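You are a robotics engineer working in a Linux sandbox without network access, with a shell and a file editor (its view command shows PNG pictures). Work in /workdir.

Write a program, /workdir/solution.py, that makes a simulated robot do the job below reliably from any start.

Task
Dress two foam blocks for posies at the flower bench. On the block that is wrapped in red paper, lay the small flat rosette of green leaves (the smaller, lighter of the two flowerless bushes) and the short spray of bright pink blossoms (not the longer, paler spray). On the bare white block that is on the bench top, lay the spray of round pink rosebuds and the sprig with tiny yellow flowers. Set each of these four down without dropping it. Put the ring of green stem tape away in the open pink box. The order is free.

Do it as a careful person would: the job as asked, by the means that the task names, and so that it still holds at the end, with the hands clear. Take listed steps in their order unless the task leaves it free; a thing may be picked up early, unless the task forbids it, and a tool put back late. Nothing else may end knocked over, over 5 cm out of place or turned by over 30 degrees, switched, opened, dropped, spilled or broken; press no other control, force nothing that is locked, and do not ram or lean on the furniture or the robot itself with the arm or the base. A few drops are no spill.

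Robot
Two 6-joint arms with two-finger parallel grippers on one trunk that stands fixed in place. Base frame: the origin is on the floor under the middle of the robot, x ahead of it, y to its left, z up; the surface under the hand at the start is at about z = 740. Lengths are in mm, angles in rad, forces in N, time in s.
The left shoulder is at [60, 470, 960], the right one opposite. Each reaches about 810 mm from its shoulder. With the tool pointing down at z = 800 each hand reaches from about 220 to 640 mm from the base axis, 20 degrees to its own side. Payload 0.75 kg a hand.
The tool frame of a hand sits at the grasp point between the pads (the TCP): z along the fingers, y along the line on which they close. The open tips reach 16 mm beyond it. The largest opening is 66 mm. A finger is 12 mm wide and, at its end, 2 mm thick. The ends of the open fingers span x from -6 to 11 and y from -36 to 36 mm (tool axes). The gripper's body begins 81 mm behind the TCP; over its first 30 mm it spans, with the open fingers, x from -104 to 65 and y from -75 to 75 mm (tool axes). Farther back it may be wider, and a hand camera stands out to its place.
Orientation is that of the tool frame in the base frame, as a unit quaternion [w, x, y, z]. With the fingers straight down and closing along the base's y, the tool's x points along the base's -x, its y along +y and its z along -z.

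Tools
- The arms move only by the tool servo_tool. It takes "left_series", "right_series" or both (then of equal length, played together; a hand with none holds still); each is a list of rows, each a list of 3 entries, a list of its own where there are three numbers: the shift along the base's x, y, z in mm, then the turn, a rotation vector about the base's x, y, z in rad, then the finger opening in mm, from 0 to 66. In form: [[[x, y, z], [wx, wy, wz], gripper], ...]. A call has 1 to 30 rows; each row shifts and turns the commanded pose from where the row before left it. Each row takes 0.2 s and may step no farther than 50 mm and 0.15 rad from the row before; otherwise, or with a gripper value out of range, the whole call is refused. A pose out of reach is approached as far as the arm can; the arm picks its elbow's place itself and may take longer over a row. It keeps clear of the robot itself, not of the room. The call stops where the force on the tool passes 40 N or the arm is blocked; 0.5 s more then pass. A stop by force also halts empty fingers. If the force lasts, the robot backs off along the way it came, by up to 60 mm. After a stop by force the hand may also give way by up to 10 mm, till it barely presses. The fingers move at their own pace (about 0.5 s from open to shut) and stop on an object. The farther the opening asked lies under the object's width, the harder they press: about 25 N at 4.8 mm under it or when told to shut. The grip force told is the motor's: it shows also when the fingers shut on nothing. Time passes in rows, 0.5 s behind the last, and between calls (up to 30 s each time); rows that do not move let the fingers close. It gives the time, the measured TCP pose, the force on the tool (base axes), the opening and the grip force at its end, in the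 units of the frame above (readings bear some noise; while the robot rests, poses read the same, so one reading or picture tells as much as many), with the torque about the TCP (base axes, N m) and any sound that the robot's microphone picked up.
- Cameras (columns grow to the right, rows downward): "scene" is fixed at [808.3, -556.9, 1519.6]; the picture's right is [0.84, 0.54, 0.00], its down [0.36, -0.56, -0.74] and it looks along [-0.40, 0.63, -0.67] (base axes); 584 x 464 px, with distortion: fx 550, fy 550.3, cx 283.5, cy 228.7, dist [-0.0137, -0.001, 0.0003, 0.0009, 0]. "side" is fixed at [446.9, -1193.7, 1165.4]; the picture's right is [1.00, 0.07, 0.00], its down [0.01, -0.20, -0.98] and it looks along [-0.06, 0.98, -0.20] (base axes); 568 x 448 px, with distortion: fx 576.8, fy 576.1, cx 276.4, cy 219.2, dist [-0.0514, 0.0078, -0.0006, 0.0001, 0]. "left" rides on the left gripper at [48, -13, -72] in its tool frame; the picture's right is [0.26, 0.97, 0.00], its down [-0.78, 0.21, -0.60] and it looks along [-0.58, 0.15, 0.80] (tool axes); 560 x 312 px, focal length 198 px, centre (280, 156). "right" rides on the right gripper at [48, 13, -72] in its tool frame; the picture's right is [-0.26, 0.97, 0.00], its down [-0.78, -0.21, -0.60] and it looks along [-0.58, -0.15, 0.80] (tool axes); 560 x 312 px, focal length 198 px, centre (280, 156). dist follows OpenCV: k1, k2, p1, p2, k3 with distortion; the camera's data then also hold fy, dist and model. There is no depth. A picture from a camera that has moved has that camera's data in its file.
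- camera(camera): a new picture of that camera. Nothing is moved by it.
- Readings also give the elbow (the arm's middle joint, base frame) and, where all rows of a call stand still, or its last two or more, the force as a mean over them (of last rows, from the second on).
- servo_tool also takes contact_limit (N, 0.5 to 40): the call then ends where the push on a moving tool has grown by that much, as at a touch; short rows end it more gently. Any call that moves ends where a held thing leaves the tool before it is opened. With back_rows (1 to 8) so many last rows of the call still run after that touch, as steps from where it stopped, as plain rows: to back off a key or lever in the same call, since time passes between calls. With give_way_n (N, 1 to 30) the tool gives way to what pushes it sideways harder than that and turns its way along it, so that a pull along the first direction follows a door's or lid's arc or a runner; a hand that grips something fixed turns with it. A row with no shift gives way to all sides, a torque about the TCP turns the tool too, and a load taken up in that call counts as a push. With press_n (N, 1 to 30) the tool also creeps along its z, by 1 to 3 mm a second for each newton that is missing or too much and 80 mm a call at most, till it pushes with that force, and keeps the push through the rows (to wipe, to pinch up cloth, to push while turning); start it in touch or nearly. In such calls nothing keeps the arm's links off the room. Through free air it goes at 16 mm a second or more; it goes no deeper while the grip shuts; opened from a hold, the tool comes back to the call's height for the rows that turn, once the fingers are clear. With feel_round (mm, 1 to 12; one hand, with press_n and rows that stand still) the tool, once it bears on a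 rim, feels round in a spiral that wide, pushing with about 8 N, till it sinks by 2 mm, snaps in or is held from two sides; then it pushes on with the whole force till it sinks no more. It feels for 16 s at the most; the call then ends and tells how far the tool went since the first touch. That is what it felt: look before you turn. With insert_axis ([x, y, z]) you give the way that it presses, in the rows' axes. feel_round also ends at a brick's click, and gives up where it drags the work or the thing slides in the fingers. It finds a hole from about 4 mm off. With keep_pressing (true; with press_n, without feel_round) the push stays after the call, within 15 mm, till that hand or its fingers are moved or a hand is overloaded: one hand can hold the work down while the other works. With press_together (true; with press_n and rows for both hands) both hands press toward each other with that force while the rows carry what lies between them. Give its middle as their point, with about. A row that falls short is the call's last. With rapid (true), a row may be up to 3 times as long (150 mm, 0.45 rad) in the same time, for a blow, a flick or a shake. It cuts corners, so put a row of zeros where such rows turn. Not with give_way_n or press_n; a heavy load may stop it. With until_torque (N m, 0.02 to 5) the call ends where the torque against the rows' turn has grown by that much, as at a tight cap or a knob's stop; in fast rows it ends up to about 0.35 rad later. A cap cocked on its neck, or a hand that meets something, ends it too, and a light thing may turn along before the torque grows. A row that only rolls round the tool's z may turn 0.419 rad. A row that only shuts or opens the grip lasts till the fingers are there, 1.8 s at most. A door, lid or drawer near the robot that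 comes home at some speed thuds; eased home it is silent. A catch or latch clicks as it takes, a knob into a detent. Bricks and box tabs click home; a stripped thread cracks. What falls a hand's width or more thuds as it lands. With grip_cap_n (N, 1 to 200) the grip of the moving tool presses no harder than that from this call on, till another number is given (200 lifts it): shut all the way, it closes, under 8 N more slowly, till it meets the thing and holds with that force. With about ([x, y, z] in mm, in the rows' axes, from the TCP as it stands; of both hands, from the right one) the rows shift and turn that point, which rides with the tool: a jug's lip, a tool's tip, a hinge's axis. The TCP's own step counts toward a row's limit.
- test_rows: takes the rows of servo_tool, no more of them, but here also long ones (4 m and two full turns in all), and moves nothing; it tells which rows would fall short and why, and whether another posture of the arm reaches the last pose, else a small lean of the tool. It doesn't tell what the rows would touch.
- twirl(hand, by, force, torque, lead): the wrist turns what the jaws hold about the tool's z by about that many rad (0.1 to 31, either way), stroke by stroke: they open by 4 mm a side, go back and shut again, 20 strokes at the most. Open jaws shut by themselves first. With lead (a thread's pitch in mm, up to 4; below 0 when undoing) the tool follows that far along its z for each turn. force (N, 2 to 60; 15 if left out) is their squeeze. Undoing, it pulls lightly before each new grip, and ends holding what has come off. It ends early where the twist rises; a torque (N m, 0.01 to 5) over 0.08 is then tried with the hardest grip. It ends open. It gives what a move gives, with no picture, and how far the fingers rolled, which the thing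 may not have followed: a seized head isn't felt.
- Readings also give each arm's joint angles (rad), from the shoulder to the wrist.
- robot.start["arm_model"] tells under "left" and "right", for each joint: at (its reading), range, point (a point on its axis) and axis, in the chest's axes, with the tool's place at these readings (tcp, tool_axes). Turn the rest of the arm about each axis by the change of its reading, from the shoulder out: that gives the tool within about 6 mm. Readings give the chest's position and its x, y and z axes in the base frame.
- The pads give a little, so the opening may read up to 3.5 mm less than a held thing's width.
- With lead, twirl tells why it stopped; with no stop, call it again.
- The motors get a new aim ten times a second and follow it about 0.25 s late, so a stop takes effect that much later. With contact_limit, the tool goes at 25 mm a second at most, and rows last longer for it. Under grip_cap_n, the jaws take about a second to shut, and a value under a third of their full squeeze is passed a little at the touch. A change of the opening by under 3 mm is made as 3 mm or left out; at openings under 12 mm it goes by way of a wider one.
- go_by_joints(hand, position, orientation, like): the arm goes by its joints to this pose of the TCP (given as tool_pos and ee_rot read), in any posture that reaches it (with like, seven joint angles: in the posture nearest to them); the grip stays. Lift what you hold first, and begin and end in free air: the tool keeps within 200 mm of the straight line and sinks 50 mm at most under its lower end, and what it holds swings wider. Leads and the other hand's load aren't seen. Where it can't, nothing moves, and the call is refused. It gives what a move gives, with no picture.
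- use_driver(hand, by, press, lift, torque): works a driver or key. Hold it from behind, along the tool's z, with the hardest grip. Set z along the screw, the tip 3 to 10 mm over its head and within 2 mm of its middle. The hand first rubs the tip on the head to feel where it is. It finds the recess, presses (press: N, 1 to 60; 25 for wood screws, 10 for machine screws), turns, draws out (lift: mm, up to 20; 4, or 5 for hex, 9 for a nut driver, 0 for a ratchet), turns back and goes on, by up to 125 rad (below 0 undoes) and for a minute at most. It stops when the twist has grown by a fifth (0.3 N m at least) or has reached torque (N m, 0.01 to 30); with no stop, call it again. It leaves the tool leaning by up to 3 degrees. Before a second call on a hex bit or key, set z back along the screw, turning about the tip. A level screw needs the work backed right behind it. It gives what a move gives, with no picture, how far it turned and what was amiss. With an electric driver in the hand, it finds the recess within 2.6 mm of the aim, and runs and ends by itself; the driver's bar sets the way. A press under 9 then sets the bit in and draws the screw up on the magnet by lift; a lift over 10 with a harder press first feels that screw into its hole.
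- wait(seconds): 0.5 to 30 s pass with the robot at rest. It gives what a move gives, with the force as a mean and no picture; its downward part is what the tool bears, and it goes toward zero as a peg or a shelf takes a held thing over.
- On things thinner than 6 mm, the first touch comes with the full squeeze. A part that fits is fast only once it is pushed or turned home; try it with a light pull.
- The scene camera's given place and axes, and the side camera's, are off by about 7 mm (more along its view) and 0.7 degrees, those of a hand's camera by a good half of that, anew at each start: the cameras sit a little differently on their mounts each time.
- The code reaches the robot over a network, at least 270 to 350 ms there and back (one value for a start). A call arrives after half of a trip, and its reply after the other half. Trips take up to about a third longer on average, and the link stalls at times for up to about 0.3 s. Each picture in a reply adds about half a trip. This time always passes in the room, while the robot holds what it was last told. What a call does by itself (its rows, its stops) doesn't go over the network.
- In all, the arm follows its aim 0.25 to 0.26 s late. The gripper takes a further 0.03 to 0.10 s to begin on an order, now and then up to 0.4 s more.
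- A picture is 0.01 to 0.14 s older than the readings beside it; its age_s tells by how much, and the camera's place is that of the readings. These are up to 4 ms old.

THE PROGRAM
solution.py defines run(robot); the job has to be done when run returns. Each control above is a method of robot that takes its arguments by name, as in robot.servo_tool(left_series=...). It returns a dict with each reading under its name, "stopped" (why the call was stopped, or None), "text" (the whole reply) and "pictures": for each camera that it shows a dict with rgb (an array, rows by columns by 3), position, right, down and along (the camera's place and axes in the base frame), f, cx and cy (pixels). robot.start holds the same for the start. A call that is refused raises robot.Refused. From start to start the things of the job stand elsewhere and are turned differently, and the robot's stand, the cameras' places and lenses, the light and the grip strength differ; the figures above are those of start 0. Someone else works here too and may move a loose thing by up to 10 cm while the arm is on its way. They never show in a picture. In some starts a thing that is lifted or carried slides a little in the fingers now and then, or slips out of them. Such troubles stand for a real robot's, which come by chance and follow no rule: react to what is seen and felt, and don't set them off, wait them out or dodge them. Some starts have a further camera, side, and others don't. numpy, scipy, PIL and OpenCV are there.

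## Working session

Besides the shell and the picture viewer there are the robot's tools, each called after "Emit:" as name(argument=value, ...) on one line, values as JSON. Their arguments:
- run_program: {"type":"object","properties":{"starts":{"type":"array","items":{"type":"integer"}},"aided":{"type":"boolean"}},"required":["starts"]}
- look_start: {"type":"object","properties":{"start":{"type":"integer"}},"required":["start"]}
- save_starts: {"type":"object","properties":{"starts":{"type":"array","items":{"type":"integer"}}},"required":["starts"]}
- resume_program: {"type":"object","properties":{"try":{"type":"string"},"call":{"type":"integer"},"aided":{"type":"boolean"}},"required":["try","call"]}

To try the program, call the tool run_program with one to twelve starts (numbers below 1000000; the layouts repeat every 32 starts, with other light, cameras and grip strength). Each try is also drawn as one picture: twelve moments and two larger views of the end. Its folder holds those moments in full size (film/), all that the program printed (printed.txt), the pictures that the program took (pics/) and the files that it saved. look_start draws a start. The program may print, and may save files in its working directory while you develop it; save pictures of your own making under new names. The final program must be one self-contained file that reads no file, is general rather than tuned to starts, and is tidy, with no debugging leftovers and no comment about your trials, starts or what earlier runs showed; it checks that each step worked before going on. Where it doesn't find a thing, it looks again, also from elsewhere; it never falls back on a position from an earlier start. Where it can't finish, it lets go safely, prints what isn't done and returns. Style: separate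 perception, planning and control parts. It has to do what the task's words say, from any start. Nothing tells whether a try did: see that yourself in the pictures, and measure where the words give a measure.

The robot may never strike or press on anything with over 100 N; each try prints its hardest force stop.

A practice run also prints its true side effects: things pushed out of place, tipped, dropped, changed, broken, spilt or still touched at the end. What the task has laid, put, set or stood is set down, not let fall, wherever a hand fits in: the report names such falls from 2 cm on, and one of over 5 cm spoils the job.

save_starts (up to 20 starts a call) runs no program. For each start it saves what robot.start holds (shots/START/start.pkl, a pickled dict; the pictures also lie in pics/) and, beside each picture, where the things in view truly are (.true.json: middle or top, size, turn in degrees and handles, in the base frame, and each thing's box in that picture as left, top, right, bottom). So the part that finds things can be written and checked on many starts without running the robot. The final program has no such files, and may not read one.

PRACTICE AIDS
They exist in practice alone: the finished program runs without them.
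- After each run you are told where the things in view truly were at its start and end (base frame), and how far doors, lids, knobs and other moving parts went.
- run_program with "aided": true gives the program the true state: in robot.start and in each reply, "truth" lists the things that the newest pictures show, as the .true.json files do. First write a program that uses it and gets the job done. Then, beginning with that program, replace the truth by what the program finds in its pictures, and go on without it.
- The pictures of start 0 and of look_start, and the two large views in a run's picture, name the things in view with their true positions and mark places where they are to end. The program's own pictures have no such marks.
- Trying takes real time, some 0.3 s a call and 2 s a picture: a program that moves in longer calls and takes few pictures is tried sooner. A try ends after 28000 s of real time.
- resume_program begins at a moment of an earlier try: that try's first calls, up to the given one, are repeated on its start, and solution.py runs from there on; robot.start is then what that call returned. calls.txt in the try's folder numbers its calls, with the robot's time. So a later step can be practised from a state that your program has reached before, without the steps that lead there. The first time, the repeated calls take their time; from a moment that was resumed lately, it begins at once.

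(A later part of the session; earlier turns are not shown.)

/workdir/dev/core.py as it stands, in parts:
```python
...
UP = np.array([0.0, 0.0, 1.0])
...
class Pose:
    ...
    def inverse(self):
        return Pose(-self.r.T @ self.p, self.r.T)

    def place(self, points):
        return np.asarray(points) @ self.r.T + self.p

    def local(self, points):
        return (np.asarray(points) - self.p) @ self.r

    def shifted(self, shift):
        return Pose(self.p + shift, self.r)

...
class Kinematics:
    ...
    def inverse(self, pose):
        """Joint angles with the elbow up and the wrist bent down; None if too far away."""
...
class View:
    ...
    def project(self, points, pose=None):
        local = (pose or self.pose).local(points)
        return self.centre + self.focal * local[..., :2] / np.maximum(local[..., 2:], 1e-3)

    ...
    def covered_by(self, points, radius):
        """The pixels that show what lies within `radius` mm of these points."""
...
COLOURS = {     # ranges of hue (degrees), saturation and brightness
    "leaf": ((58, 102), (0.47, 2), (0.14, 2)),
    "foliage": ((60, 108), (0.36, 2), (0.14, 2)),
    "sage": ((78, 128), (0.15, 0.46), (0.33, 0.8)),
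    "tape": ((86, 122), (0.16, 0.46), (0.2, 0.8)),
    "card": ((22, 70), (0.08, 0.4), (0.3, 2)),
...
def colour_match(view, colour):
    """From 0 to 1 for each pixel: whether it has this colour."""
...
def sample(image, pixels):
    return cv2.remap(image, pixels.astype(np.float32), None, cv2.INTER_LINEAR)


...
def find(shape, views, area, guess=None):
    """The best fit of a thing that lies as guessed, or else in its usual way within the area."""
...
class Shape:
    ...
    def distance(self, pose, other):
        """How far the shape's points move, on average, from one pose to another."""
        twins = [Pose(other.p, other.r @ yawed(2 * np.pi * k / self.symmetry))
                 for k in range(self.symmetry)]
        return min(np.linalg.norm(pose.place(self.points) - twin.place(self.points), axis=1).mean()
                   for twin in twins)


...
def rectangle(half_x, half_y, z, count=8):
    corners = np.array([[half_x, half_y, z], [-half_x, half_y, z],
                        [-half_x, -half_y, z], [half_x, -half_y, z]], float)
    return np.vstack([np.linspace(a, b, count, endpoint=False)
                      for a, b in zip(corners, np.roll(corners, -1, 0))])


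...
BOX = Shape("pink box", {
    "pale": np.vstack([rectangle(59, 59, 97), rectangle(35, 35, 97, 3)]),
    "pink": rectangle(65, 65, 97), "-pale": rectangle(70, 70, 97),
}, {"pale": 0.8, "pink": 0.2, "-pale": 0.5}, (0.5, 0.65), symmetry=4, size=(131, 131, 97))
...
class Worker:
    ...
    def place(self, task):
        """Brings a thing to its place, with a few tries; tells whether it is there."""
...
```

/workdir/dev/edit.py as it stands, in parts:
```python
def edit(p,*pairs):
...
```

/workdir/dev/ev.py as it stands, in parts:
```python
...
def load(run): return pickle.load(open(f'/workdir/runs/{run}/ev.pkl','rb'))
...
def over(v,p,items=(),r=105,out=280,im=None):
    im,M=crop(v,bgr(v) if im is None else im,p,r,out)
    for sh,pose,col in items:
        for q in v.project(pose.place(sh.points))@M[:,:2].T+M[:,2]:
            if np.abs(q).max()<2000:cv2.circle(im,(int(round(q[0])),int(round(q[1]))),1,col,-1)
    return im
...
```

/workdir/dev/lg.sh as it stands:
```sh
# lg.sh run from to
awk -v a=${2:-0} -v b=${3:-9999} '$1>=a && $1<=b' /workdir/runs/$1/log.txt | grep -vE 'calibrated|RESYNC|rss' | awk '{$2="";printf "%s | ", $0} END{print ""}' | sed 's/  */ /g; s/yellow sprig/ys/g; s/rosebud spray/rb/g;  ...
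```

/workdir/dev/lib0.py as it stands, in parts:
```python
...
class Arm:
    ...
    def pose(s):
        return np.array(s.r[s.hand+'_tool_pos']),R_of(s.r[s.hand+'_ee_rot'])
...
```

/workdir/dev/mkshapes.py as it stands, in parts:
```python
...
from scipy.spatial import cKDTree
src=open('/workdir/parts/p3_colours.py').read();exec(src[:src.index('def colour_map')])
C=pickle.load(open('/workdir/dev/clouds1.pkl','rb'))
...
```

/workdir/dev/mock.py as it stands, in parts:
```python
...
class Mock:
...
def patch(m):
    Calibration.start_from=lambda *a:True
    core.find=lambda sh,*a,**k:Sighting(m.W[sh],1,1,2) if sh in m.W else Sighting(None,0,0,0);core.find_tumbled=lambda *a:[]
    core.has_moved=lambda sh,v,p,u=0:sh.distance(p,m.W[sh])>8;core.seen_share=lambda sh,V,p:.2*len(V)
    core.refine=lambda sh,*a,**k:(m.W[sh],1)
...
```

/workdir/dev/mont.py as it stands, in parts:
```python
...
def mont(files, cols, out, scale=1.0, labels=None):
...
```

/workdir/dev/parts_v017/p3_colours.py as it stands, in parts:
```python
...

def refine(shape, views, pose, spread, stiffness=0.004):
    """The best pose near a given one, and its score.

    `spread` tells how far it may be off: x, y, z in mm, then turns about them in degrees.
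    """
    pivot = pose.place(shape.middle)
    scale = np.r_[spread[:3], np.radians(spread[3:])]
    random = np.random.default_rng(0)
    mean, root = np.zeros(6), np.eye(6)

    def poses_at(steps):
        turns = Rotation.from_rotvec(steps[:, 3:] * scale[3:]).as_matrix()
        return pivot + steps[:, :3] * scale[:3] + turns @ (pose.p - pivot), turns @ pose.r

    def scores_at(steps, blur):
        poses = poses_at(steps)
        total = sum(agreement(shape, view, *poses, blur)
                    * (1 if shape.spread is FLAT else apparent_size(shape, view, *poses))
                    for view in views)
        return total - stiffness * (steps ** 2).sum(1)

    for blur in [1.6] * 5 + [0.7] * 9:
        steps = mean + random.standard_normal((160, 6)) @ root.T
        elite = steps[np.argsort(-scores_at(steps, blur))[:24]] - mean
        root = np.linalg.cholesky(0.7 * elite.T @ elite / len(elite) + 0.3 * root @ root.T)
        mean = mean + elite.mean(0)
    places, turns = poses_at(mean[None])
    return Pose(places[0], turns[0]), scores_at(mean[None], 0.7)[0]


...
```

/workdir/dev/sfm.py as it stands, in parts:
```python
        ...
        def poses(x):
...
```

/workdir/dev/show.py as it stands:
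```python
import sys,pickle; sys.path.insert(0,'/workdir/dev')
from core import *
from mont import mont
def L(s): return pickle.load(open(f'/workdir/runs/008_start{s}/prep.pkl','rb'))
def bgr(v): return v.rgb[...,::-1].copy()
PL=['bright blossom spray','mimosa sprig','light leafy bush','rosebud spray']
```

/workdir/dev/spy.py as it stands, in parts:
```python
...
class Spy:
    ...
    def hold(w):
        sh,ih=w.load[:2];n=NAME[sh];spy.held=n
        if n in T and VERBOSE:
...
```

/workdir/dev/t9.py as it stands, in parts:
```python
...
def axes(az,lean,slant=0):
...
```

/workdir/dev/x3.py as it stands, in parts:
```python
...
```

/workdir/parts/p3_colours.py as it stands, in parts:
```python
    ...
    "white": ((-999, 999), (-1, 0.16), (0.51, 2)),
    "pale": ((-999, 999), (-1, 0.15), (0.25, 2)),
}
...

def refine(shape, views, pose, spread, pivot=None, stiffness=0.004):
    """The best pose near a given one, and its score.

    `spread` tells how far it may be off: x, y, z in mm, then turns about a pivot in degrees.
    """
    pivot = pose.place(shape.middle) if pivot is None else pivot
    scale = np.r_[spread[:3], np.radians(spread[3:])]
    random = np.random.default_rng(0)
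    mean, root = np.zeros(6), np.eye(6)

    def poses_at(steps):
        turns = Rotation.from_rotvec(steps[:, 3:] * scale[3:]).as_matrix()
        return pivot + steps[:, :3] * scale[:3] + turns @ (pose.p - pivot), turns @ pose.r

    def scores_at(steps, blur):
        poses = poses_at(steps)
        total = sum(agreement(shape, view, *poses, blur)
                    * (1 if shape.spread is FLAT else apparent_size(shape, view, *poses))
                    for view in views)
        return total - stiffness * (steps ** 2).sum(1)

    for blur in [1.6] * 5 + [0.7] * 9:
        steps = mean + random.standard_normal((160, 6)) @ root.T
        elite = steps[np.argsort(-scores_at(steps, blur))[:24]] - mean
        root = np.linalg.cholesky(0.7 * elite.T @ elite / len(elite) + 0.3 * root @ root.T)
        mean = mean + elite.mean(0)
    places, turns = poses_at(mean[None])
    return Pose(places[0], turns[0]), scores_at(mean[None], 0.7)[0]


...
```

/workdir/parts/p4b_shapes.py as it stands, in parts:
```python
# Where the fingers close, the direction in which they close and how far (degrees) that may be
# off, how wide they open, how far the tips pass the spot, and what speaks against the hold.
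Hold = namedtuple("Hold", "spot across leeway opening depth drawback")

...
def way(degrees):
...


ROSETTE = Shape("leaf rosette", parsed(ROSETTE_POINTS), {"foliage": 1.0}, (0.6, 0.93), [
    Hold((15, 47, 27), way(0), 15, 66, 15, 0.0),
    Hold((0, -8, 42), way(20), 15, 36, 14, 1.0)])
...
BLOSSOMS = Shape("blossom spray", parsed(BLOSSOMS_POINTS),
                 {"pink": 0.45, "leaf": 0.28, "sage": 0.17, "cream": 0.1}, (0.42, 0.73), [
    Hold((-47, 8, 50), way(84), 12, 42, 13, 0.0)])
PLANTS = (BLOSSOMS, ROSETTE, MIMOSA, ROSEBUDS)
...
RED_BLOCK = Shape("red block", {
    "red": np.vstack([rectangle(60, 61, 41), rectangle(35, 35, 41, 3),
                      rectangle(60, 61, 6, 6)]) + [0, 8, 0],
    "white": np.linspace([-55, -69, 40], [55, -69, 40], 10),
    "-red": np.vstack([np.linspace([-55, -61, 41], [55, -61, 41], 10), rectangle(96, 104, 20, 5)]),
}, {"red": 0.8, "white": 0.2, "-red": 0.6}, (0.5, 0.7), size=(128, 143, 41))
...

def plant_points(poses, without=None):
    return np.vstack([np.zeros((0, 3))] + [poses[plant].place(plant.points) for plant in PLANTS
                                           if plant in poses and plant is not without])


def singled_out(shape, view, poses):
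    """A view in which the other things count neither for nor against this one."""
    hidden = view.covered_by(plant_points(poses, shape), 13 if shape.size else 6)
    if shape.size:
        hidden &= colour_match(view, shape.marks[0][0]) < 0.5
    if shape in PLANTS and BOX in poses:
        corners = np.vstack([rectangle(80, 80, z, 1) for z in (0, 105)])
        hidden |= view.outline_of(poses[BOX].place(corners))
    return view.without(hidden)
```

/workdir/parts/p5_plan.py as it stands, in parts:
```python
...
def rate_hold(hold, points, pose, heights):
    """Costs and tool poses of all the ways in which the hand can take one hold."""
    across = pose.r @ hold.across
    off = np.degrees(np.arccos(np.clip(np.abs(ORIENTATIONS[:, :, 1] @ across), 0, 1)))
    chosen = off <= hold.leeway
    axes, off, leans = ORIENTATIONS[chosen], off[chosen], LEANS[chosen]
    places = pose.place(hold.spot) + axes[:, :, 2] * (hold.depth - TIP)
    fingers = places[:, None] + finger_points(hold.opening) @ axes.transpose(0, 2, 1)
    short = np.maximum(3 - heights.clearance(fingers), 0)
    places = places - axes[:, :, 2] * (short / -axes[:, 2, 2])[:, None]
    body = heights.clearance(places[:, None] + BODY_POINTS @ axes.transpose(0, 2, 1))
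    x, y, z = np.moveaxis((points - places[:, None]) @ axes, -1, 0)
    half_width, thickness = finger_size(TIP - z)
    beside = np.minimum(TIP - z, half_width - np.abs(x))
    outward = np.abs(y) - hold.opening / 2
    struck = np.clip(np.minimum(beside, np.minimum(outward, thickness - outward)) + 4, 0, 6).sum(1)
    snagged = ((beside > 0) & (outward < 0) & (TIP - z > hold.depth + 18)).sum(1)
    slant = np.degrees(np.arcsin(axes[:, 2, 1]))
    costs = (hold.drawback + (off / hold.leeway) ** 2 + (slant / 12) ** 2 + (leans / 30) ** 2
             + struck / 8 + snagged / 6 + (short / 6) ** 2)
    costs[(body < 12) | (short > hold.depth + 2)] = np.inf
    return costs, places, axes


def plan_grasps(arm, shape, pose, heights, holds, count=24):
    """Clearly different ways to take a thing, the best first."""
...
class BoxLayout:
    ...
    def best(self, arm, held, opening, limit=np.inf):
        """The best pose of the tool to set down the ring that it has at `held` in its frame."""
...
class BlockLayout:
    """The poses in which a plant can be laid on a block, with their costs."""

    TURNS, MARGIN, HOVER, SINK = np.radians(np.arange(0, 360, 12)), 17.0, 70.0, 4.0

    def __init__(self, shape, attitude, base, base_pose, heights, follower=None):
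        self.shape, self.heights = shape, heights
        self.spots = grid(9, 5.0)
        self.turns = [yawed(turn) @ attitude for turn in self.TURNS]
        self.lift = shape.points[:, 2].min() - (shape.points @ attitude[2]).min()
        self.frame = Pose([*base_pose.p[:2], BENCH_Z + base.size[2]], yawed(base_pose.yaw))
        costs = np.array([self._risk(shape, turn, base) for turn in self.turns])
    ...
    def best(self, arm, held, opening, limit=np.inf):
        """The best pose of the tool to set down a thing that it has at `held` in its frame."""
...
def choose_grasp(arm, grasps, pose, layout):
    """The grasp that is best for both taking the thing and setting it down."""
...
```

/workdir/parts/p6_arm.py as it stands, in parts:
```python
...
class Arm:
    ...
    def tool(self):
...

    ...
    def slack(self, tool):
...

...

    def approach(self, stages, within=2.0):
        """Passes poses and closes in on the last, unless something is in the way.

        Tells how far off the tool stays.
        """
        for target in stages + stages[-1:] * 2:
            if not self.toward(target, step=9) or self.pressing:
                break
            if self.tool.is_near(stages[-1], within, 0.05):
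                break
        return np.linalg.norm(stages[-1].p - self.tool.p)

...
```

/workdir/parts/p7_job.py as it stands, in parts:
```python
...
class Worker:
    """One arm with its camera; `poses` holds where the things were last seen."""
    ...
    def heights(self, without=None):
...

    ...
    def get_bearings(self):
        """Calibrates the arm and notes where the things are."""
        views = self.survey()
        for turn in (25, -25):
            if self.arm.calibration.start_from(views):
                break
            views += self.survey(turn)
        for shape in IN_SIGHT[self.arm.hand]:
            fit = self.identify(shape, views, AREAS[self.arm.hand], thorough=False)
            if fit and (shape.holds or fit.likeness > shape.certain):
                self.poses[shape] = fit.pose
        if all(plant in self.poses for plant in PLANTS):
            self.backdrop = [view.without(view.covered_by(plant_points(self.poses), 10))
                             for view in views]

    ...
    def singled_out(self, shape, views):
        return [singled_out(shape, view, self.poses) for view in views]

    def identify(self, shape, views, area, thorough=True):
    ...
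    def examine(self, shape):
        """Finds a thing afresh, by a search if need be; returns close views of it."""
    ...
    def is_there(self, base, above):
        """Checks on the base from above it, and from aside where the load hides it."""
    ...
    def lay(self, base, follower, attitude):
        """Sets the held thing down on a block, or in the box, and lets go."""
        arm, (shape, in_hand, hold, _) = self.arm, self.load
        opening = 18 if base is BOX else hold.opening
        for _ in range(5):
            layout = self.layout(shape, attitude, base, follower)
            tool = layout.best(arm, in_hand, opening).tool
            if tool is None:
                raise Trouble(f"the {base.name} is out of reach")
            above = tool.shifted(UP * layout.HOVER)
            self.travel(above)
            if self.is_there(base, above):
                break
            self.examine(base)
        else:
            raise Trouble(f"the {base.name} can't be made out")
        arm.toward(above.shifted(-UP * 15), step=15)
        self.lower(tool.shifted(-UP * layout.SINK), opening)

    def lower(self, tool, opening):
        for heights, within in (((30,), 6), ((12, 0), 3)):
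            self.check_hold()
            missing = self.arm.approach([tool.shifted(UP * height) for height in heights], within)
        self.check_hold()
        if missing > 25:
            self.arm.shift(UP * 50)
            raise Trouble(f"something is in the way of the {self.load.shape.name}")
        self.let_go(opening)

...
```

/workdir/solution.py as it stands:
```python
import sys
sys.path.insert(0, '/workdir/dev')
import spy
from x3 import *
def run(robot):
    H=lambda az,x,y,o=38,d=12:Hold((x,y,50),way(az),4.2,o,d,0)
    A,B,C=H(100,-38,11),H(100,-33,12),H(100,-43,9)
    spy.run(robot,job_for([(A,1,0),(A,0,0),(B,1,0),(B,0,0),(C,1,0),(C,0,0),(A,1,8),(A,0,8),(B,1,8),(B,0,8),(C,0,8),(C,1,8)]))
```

```bash
cd /workdir; cat dev/ev.py dev/ds.py | head -80; sh dev/lg.sh 018_start16 0 110
```

```text
import sys,pickle; sys.path.insert(0,'/workdir/dev')
from show import *
def load(run): return pickle.load(open(f'/workdir/runs/{run}/ev.pkl','rb'))
SH={s.name:s for s in (ROSETTE,ROSEBUDS,MIMOSA,BLOSSOMS,RING,RED_BLOCK,WHITE_BLOCK,BOX)}
def draw(v,sh=None,pose=None,col=(0,255,255)):
    im=bgr(v)
    if pose is not None:
        for p in v.project(pose.place(sh.points)):
            if np.abs(p).max()<2000:cv2.circle(im,(int(round(p[0])),int(round(p[1]))),0,col,-1)
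    return im
def crop(v,im,p,r=105,out=280):
    c=v.project(np.array(p));d=v.pose.local(np.array(p))[2];R=r*v.focal/d
    M=np.array([[out/2/R,0,out/2-c[0]*out/2/R],[0,out/2/R,out/2-c[1]*out/2/R]])
    return cv2.warpAffine(im,M,(out,out),flags=cv2.INTER_CUBIC),M
def over(v,p,items=(),r=105,out=280,im=None):
    im,M=crop(v,bgr(v) if im is None else im,p,r,out)
    for sh,pose,col in items:
        for q in v.project(pose.place(sh.points))@M[:,:2].T+M[:,2]:
            if np.abs(q).max()<2000:cv2.circle(im,(int(round(q[0])),int(round(q[1]))),1,col,-1)
    return im
def D(n):return pickle.load(open(n if '/' in n else f'/workdir/dev/ds/{n}.pkl','rb'))
"""Collects identify events of runs into one small-per-item data set, with the gauge of each run."""
import sys,glob,os; sys.path.insert(0,'/workdir/dev')
from ev import *
from mock import NAME,NOM
H={BLOSSOMS:26,ROSETTE:26,MIMOSA:19.5,ROSEBUDS:16,RED_BLOCK:21,WHITE_BLOCK:23,RING:6,BOX:48}
def gauge(E):
    A=[];B=[]
    for e in E:
        if e[0]=='identify' and e[4] is not None and e[2] not in('tape ring','pink box'):
            sh=SH[e[2]];t=e[5][NAME[sh]];c=e[4].pose.place([0,0,H[sh]])
            if t[2]<768 and e[4].likeness>0.75 and e[4].pose.r[2,2]>0.98 and np.linalg.norm(c[:2]-t[:2])<30:A.append(t[:2]);B.append(c[:2])
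    A=np.array(A);B=np.array(B)
    f=lambda x:((A-[60,470])@yawed(x[0])[:2,:2].T+[60,470]+x[1:]-B).ravel()
    x=least_squares(lambda x:np.r_[f(x),x[1:]*.3],[0,0,0],loss='soft_l1').x
    return Pose([60+x[1],470+x[2],0],yawed(x[0]))@Pose([-60,-470,0])
def true_pose(g,sh,t):return g@Pose([t[0],t[1],t[2]-H[sh]],yawed(np.radians(t[3]-NOM.get(sh,0))))
if __name__=='__main__':
    os.makedirs('/workdir/dev/ds',exist_ok=True)
    for pat in sys.argv[1:]:
      for d in sorted(glob.glob(f'/workdir/runs/{pat}*/ev.pkl')):
        run=d.split('/')[-2];E=load(run);g=gauge(E);seen=set();n=0
        for e in E:
            sh=SH[e[2]]
            if sh in(RING,BOX) or len(e[3])>2:continue
            t=e[5][NAME[sh]];held=e[3][0].gap<60 and not sh.holds
            if e[0]=='moved' and not held:continue
            key=(e[0],e[2],tuple((t[:3]/4).round()),tuple(round(e[5][NAME[s]][2]/20) for s in H if NAME[s] in e[5]))
            if key in seen:continue
            seen.add(key);n+=1
            for v in e[3]:v.maps={}
            pickle.dump(dict(kind=e[0],name=e[2],views=e[3],old=e[4],truth=e[5],gauge=g,held=held),open(f'/workdir/dev/ds/{run}_{e[1]:03d}_{e[0][0]}_{e[2].split()[0]}.pkl','wb'))
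        print(run,n,g.place([400,200,0]).round()[:2]-[400,200],round(np.degrees(g.yaw),1))
10 id pink box 5 L0.69 seen2.8 at 338,-277,740 y47 t0 true 330,-271,788,48,0 | 10 id tr 5 L0.78 seen4.9 at 317,-106,740 y3 t0 true 308,-99,746,-94,0 | 10 id red block 5 L0.84 seen2.1 at 353,57,739 y131 t0 true 342,62,761,131,0 | 14 grasp tr hold28,-31,7 c0.0 lean0 slack0.59 side0 | 24 ~ tape 308,-99,746,-94,0 -> 306,-102,746,-89,0 | 25 squeeze gap7.7 | 26 ~ tape 306,-102,746,-89,0 -> 300,-109,766,-89,2 | 28 moved? pink box True n1 L0.39>0.44 seen0.52 d2 | 32 id pink box 2 L0.61 seen1.4 at 338,-278,740 y47 t0 true 330,-271,788,48,0 | 38 id pink box 5 L0.57 seen3.6 at 338,-278,739 y47 t0 true 330,-271,788,48,0 | 40 moved? pink box True n1 L0.38>0.45 seen0.52 d3 | 44 id pink box 2 L0.60 seen1.4 at 337,-277,739 y47 t0 true 330,-271,788,48,0 | 50 id pink box 5 L0.56 seen3.7 at 339,-277,739 y46 t0 true 330,-271,788,48,0 | 52 moved? pink box True n1 L0.38>0.47 seen0.51 d11 | 56 id pink box 2 L0.61 seen1.4 at 337,-277,739 y47 t0 true 330,-271,788,48,0 | 62 id pink box 5 L0.57 seen3.6 at 338,-277,739 y47 t0 true 330,-271,788,48,0 | 64 moved? pink box True n1 L0.41>0.46 seen0.51 d5 | 68 id pink box 2 L0.61 seen1.4 at 337,-278,739 y47 t0 true 330,-271,788,48,0 | 74 id pink box 5 L0.57 seen3.7 at 339,-277,739 y46 t0 true 330,-271,788,48,0 | 76 moved? pink box True n1 L0.42>0.46 seen0.52 d3 | 80 id pink box 2 L0.60 seen1.4 at 337,-278,739 y48 t0 true 330,-271,788,48,0 | 86 id pink box 5 L0.57 seen3.7 at 339,-277,738 y46 t0 true 330,-271,788,48,0 | 86 ! lay the pink box can't be made out | 90 let go gap7.7 306,-101,746,-89,0 | 97 grasp tr hold-21,36,7 c0.1 lean0 slack0.38 side1 | 109 squeeze gap7.5 | 110 ~ tape 307,-99,746,-85,0 -> 304,-105,770,-85,2 | 
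```

```bash
cd /workdir; cat > dev/e12.py <<'E'
import sys,glob; sys.path.insert(0,'/workdir/dev')
from ev import *
E=load('018_start16');ims=[]
for e in E:
    if e[2]=='pink box' and e[1] in(28,32):
        p=e[4].pose if e[0]=='identify' else e[4]
        for v in e[3]:
            m=colour_match(v,'pale');im=(np.dstack([m]*3)*255).astype(np.uint8)
            ims+=[over(v,p.p+UP*80,[(BOX,p,(0,255,255))],120),over(v,p.p+UP*80,[],120,im=im)]
            h=sample(v.maps['hsv'],v.project(p.place(BOX.marks[0][1]))[None])[0];print(np.percentile(h,[10,50,90],axis=0).round(2).tolist())
mont(ims,2,'/workdir/view/m0.png')
for f in sorted(glob.glob('/workdir/runs/01[5-8]*/ev.pkl')):
    E=pickle.load(open(f,'rb'));e=[e for e in E if e[2]=='pink box' and e[0]=='identify'][0]
    if e[4] is None:print(f,None);continue
    H=[]
    for v in e[3]:
        colour_match(v,'pale');px=v.project(e[4].pose.place(rectangle(40,40,97)))[None];ok=sample(np.float32(v.clear),px)[0]>.9
        H+=list(sample(v.maps['hsv'],px)[0][ok])
    print(f.split('/')[-2],f'{e[4].likeness:.2f}',np.percentile(H,[10,50,90],axis=0).T.round(2).tolist())
E
OMP_NUM_THREADS=1 python3 dev/e12.py
```

```text
[[0.0, 0.0, 0.0], [38.41, 0.13, 0.38], [102.1, 0.4, 0.63]]
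[[32.57, 0.07, 0.21], [39.88, 0.12, 0.46], [92.39, 0.24, 0.71]]
[[34.98, 0.09, 0.17], [40.32, 0.12, 0.47], [94.49, 0.28, 0.75]]Traceback (most recent call last):
  File "/workdir/dev/e12.py", line 13, in <module>
    E=pickle.load(open(f,'rb'));e=[e for e in E if e[2]=='pink box' and e[0]=='identify'][0]
                                  ~~~~~~~~~~~~~~~~~~~~~~~~~~~~~~~~~~~~~~~~~~~~~~~~~~~~~~~^^^
IndexError: list index out of range
```

View /workdir/view/m0.png

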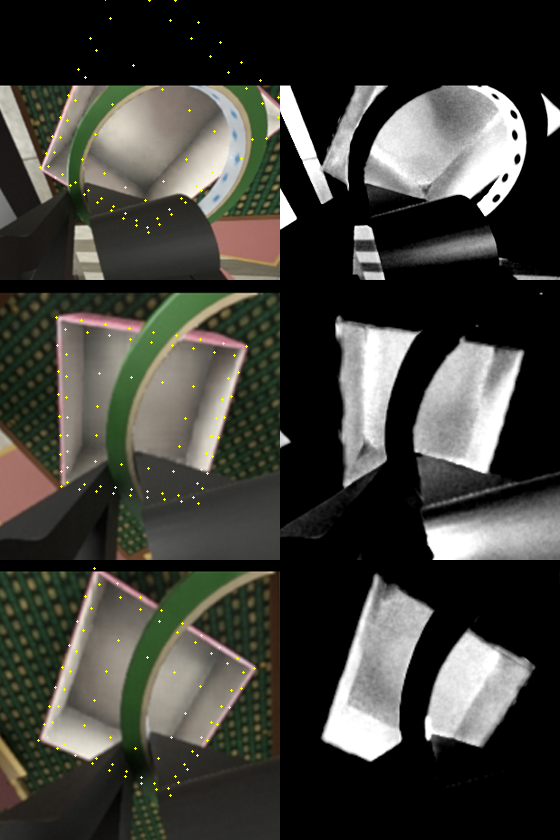

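```bash
cd /workdir; cat > dev/e12.py <<'E'
import sys,glob; sys.path.insert(0,'/workdir/dev')
from ev import *
import core
R=[]
for f in sorted(glob.glob('/workdir/runs/01[5-8]*/ev.pkl')):
    E=pickle.load(open(f,'rb'));e=[e for e in E if e[2]=='pink box' and e[0]=='identify']
    if not e or e[0][4] is None:continue
    e=e[0];H=[]
    for v in e[3]:
        colour_match(v,'pale');px=v.project(e[4].pose.place(rectangle(40,40,97)))[None];ok=sample(np.float32(v.clear),px)[0]>.9
        H+=list(sample(v.maps['hsv'],px)[0][ok])
    L=[]
    for hi,lo in((.15,.25),(.2,.22),(.24,.2)):
        core.COLOURS['pale']=((-999,999),(-1,hi),(lo,2))
        for v in e[3]:v.maps={}
        f1=find(BOX,e[3],((180,-480),(560,200)));L.append(f'{f1.likeness:.2f}/{BOX.distance(f1.pose,e[4].pose):.0f}')
    core.COLOURS['pale']=((-999,999),(-1,.15),(.25,2))
    q=np.percentile(H,[10,50,90],axis=0).T
    print(f.split('/')[-2][2:],f'{e[4].likeness:.2f}',f'h{q[0,1]:.0f} s{q[1,1]:.2f},{q[1,2]:.2f} v{q[2,0]:.2f},{q[2,1]:.2f}',*L)
E
OMP_NUM_THREADS=1 python3 dev/e12.py
```

```text
7_start24 0.77 h12 s0.09,0.12 v0.43,0.65 0.77/0 0.82/0 0.81/0
7_start25 0.81 h17 s0.04,0.06 v0.50,0.72 0.81/0 0.80/1 0.79/1
7_start26 0.74 h16 s0.11,0.14 v0.46,0.66 0.74/0 0.85/0 0.85/0
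7_start27 0.79 h22 s0.06,0.08 v0.39,0.56 0.79/0 0.79/0 0.79/0
7_start28 0.83 h46 s0.03,0.04 v0.53,0.73 0.83/0 0.82/0 0.81/1
7_start29 0.81 h31 s0.08,0.11 v0.46,0.66 0.81/0 0.83/1 0.82/1
7_start30 0.81 h15 s0.09,0.11 v0.47,0.67 0.81/0 0.83/1 0.82/2
7_start31 0.83 h20 s0.07,0.09 v0.51,0.70 0.83/0 0.82/0 0.80/3
8_start16 0.69 h43 s0.11,0.13 v0.39,0.57 0.69/0 0.82/1 0.81/2
8_start17 0.68 h26 s0.12,0.14 v0.41,0.60 0.68/0 0.82/1 0.83/2
8_start18 0.83 h73 s0.02,0.03 v0.42,0.60 0.83/0 0.83/0 0.81/0
8_start19 0.82 h18 s0.08,0.11 v0.53,0.76 0.82/0 0.83/0 0.81/0
8_start20 0.84 h14 s0.04,0.07 v0.40,0.57 0.84/0 0.84/0 0.82/1
8_start21 0.84 h2 s0.04,0.06 v0.38,0.57 0.84/0 0.84/0 0.84/0
8_start22 0.80 h13 s0.03,0.05 v0.49,0.69 0.80/0 0.80/0 0.79/1
8_start23 0.78 h18 s0.09,0.12 v0.44,0.67 0.78/0 0.83/0 0.81/1
```

```bash
cd /workdir; cp -r parts dev/parts_v021; cat > /tmp/ed.py <<'E'
import sys; sys.path.insert(0,'/workdir/dev')
from edit import edit
edit('parts/p3_colours.py',
('"pale": ((-999, 999), (-1, 0.15), (0.25, 2))','"pale": ((-999, 999), (-1, 0.21), (0.22, 2))'),
('def refine(shape, views, pose, spread, pivot=None, stiffness=0.004):','def refine(shape, views, pose, spread, stiffness=0.004):'),
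('then turns about a pivot in degrees','then turns about its middle in degrees'),
('    pivot = pose.place(shape.middle) if pivot is None else pivot\n','    pivot = pose.place(shape.middle)\n'))
edit('parts/p4b_shapes.py',
('''off, how wide they open, how far the tips pass the spot, and what speaks against the hold.
Hold = namedtuple("Hold", "spot across leeway opening depth drawback")''',
'''off, how wide they open, how far the tips pass the spot, what speaks against the hold, and what
# against taking it with the hand turned the other way round.
Hold = namedtuple("Hold", "spot across leeway opening depth drawback flipped", defaults=[0.0])'''),
('Hold((-47, 8, 50), way(84), 12, 42, 13, 0.0)','Hold((-47, 8, 50), way(82), 12, 42, 13, 0.0, flipped=2.5)'),
(('def plant_points','def singled_out'),'''def loose_points(poses, without=None):
    """The points of the plants and the ring, where they lie."""
    return np.vstack([np.zeros((0, 3))] + [pose.place(shape.points) for shape, pose in poses.items()
                                           if shape.holds and shape is not without])


'''),
('view.covered_by(plant_points(poses, shape)','view.covered_by(loose_points(poses, shape)'))
edit('parts/p5_plan.py',
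('''    costs = (hold.drawback + (off / hold.leeway) ** 2 + (slant / 12) ** 2 + (leans / 30) ** 2
             + struck / 8 + snagged / 6 + (short / 6) ** 2)''',
'''    costs = (hold.drawback + hold.flipped * (axes[:, :, 1] @ across < 0) + (off / hold.leeway) ** 2
             + (slant / 12) ** 2 + (leans / 30) ** 2 + struck / 8 + snagged / 6 + (short / 6) ** 2)'''),
('17.0, 70.0, 4.0','17.0, 70.0, 1.0'))
edit('parts/p6_arm.py',
('''    def approach(self, stages, within=2.0):''','''    def approach(self, stages, within=2.0, corrections=2):'''),
('stages + stages[-1:] * 2:','stages + stages[-1:] * corrections:'))
edit('parts/p7_job.py',
('plant_points(self.poses)','loose_points(self.poses)'),
('''        return [singled_out(shape, view, self.poses) for view in views]
''','''        def held_in(view):
            return {self.load.shape: view.tool @ self.load.in_hand} if self.load else {}

        return [singled_out(shape, view, {**self.poses, **held_in(view)}) for view in views]
'''),
('''        for _ in range(5):
            layout = self.layout(shape, attitude, base, follower)''','''        confirmed = False
        for _ in range(5):
            layout = self.layout(shape, attitude, base, follower)'''),
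('''            if self.is_there(base, above):
                break
            self.examine(base)
''','''            if confirmed or self.is_there(base, above):
                break
            expected = self.poses[base]
            self.examine(base)
            confirmed = base.distance(expected, self.poses[base]) < 5
'''),
('''            missing = self.arm.approach([tool.shifted(UP * height) for height in heights], within)
''','''            stages = [tool.shifted(UP * height) for height in heights]
            missing = self.arm.approach(stages, within, corrections=1)
'''))
E
python3 /tmp/ed.py; sh dev/mk.sh; sed -i 's/wrap(Arm,.approach.,lambda r,a,t,\*_:/wrap(Arm,"approach",lambda r,a,t,*_,**k:/' dev/spy.py; grep -n approach dev/spy.py | cut -c1-120
cat > dev/e13.py <<'E'
import sys; sys.path.insert(0,'/workdir/dev')
from mock import *
for n in map(int,sys.argv[1:]):
    m=Mock(n);patch(m);W=m.W;w=Worker(m,'left',W);o=[]
    lay=w.layout(BLOSSOMS,np.eye(3),RED_BLOCK,ROSETTE)
    for fl in(0,2.5,50):
        hs=[BLOSSOMS.holds[0]._replace(flipped=fl)]
        g=choose_grasp(w.arm,plan_grasps(w.arm,BLOSSOMS,W[BLOSSOMS],w.heights(BLOSSOMS),hs),W[BLOSSOMS],lay)
        pl=lay.best(w.arm,g.tool.inverse()@W[BLOSSOMS],42)
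        o.append(f'side{int(g.tool.local(W[BLOSSOMS].p)[0]>0)} c{g.cost:.1f} p{pl.cost-lay.costs.min():.1f} lean{np.degrees(np.arccos(-g.tool.r[2,2])):.0f} sl{w.arm.slack(g.tool):.2f}')
    if o[0]!=o[2]:print(n,o[0],'|',o[1][:5],'|',o[2],flush=True)
E
export OMP_NUM_THREADS=1; python3 dev/e13.py $(seq 0 15) > /tmp/a.txt & python3 dev/e13.py $(seq 16 31) > /tmp/b.txt; wait; cat /tmp/a.txt /tmp/b.txt
```

```text
57:    wrap(Arm,"approach",lambda r,a,t,*_,**k:(r>4.5 or a.pressing) and log(' approach',f0(a.tool.p-t[-1].p),'z',f'{a.t
```

```bash
cd /workdir; export OMP_NUM_THREADS=1; sed -i 's/if o\[0\]!=o\[2\]:print/print/' dev/e13.py; python3 dev/e13.py 16 17 18 19 20 21 22 23; grep -h 'grasp blossom' runs/018*/log.txt
```

```text
16 side0 c0.8 p0.1 lean25 sl0.20 | side0 | side0 c0.8 p0.1 lean25 sl0.20
17 side0 c0.8 p0.1 lean25 sl0.20 | side0 | side0 c0.8 p0.1 lean25 sl0.20
18 side0 c0.8 p0.0 lean25 sl0.20 | side0 | side0 c0.8 p0.0 lean25 sl0.20
19 side0 c0.8 p0.1 lean25 sl0.20 | side0 | side0 c0.8 p0.1 lean25 sl0.20
20 side0 c0.5 p0.0 lean18 sl0.21 | side0 | side0 c0.5 p0.0 lean18 sl0.21
21 side0 c0.7 p0.0 lean19 sl0.18 | side0 | side0 c0.7 p0.0 lean19 sl0.18
22 side0 c0.8 p0.0 lean25 sl0.20 | side0 | side0 c0.8 p0.0 lean25 sl0.20
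23 side0 c0.8 p0.0 lean25 sl0.20 | side0 | side0 c0.8 p0.0 lean25 sl0.20
145 t340 grasp blossom spray hold-47,8,50 c1.1 lean25 slack0.16 side-23
 59 t138 grasp blossom spray hold-47,8,50 c1.1 lean25 slack0.17 side-23
 66 t156 grasp blossom spray hold-47,8,50 c0.9 lean24 slack0.17 side23
163 t449 grasp blossom spray hold-38,-25,26 c3.1 lean0 slack0.80 side-5
197 t553 grasp blossom spray hold-47,8,50 c0.4 lean6 slack0.57 side-61
255 t714 grasp blossom spray hold-9,37,17 c3.7 lean6 slack0.40 side36
 60 t143 grasp blossom spray hold-47,8,50 c1.1 lean24 slack0.14 side24
 71 t172 grasp blossom spray hold-47,8,50 c0.4 lean18 slack0.22 side-30
 59 t140 grasp blossom spray hold-47,8,50 c0.6 lean18 slack0.17 side-31
 59 t140 grasp blossom spray hold-47,8,50 c0.8 lean24 slack0.20 side24
 89 t215 grasp blossom spray hold-47,8,50 c0.3 lean6 slack0.54 side-38
 60 t138 grasp blossom spray hold-47,8,50 c0.8 lean24 slack0.21 side24
```

```bash
cd /workdir; export OMP_NUM_THREADS=1; python3 dev/mock.py 0 3; printf "import sys; sys.path.insert(0,'/workdir/dev')\nfrom spy import run\n" > solution.py; cp solution.py dev/sol_spy.py
```

```text
0 206 t394 cpu24 -5,15,55 25,-35,55 15,-20,60 -35,10,73 []
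Not done: the rosebud spray is not at the white block.
3 780 t1356 cpu51 5,-15,55 -25,40,55 15,20,60 -25,-5,77 []
```

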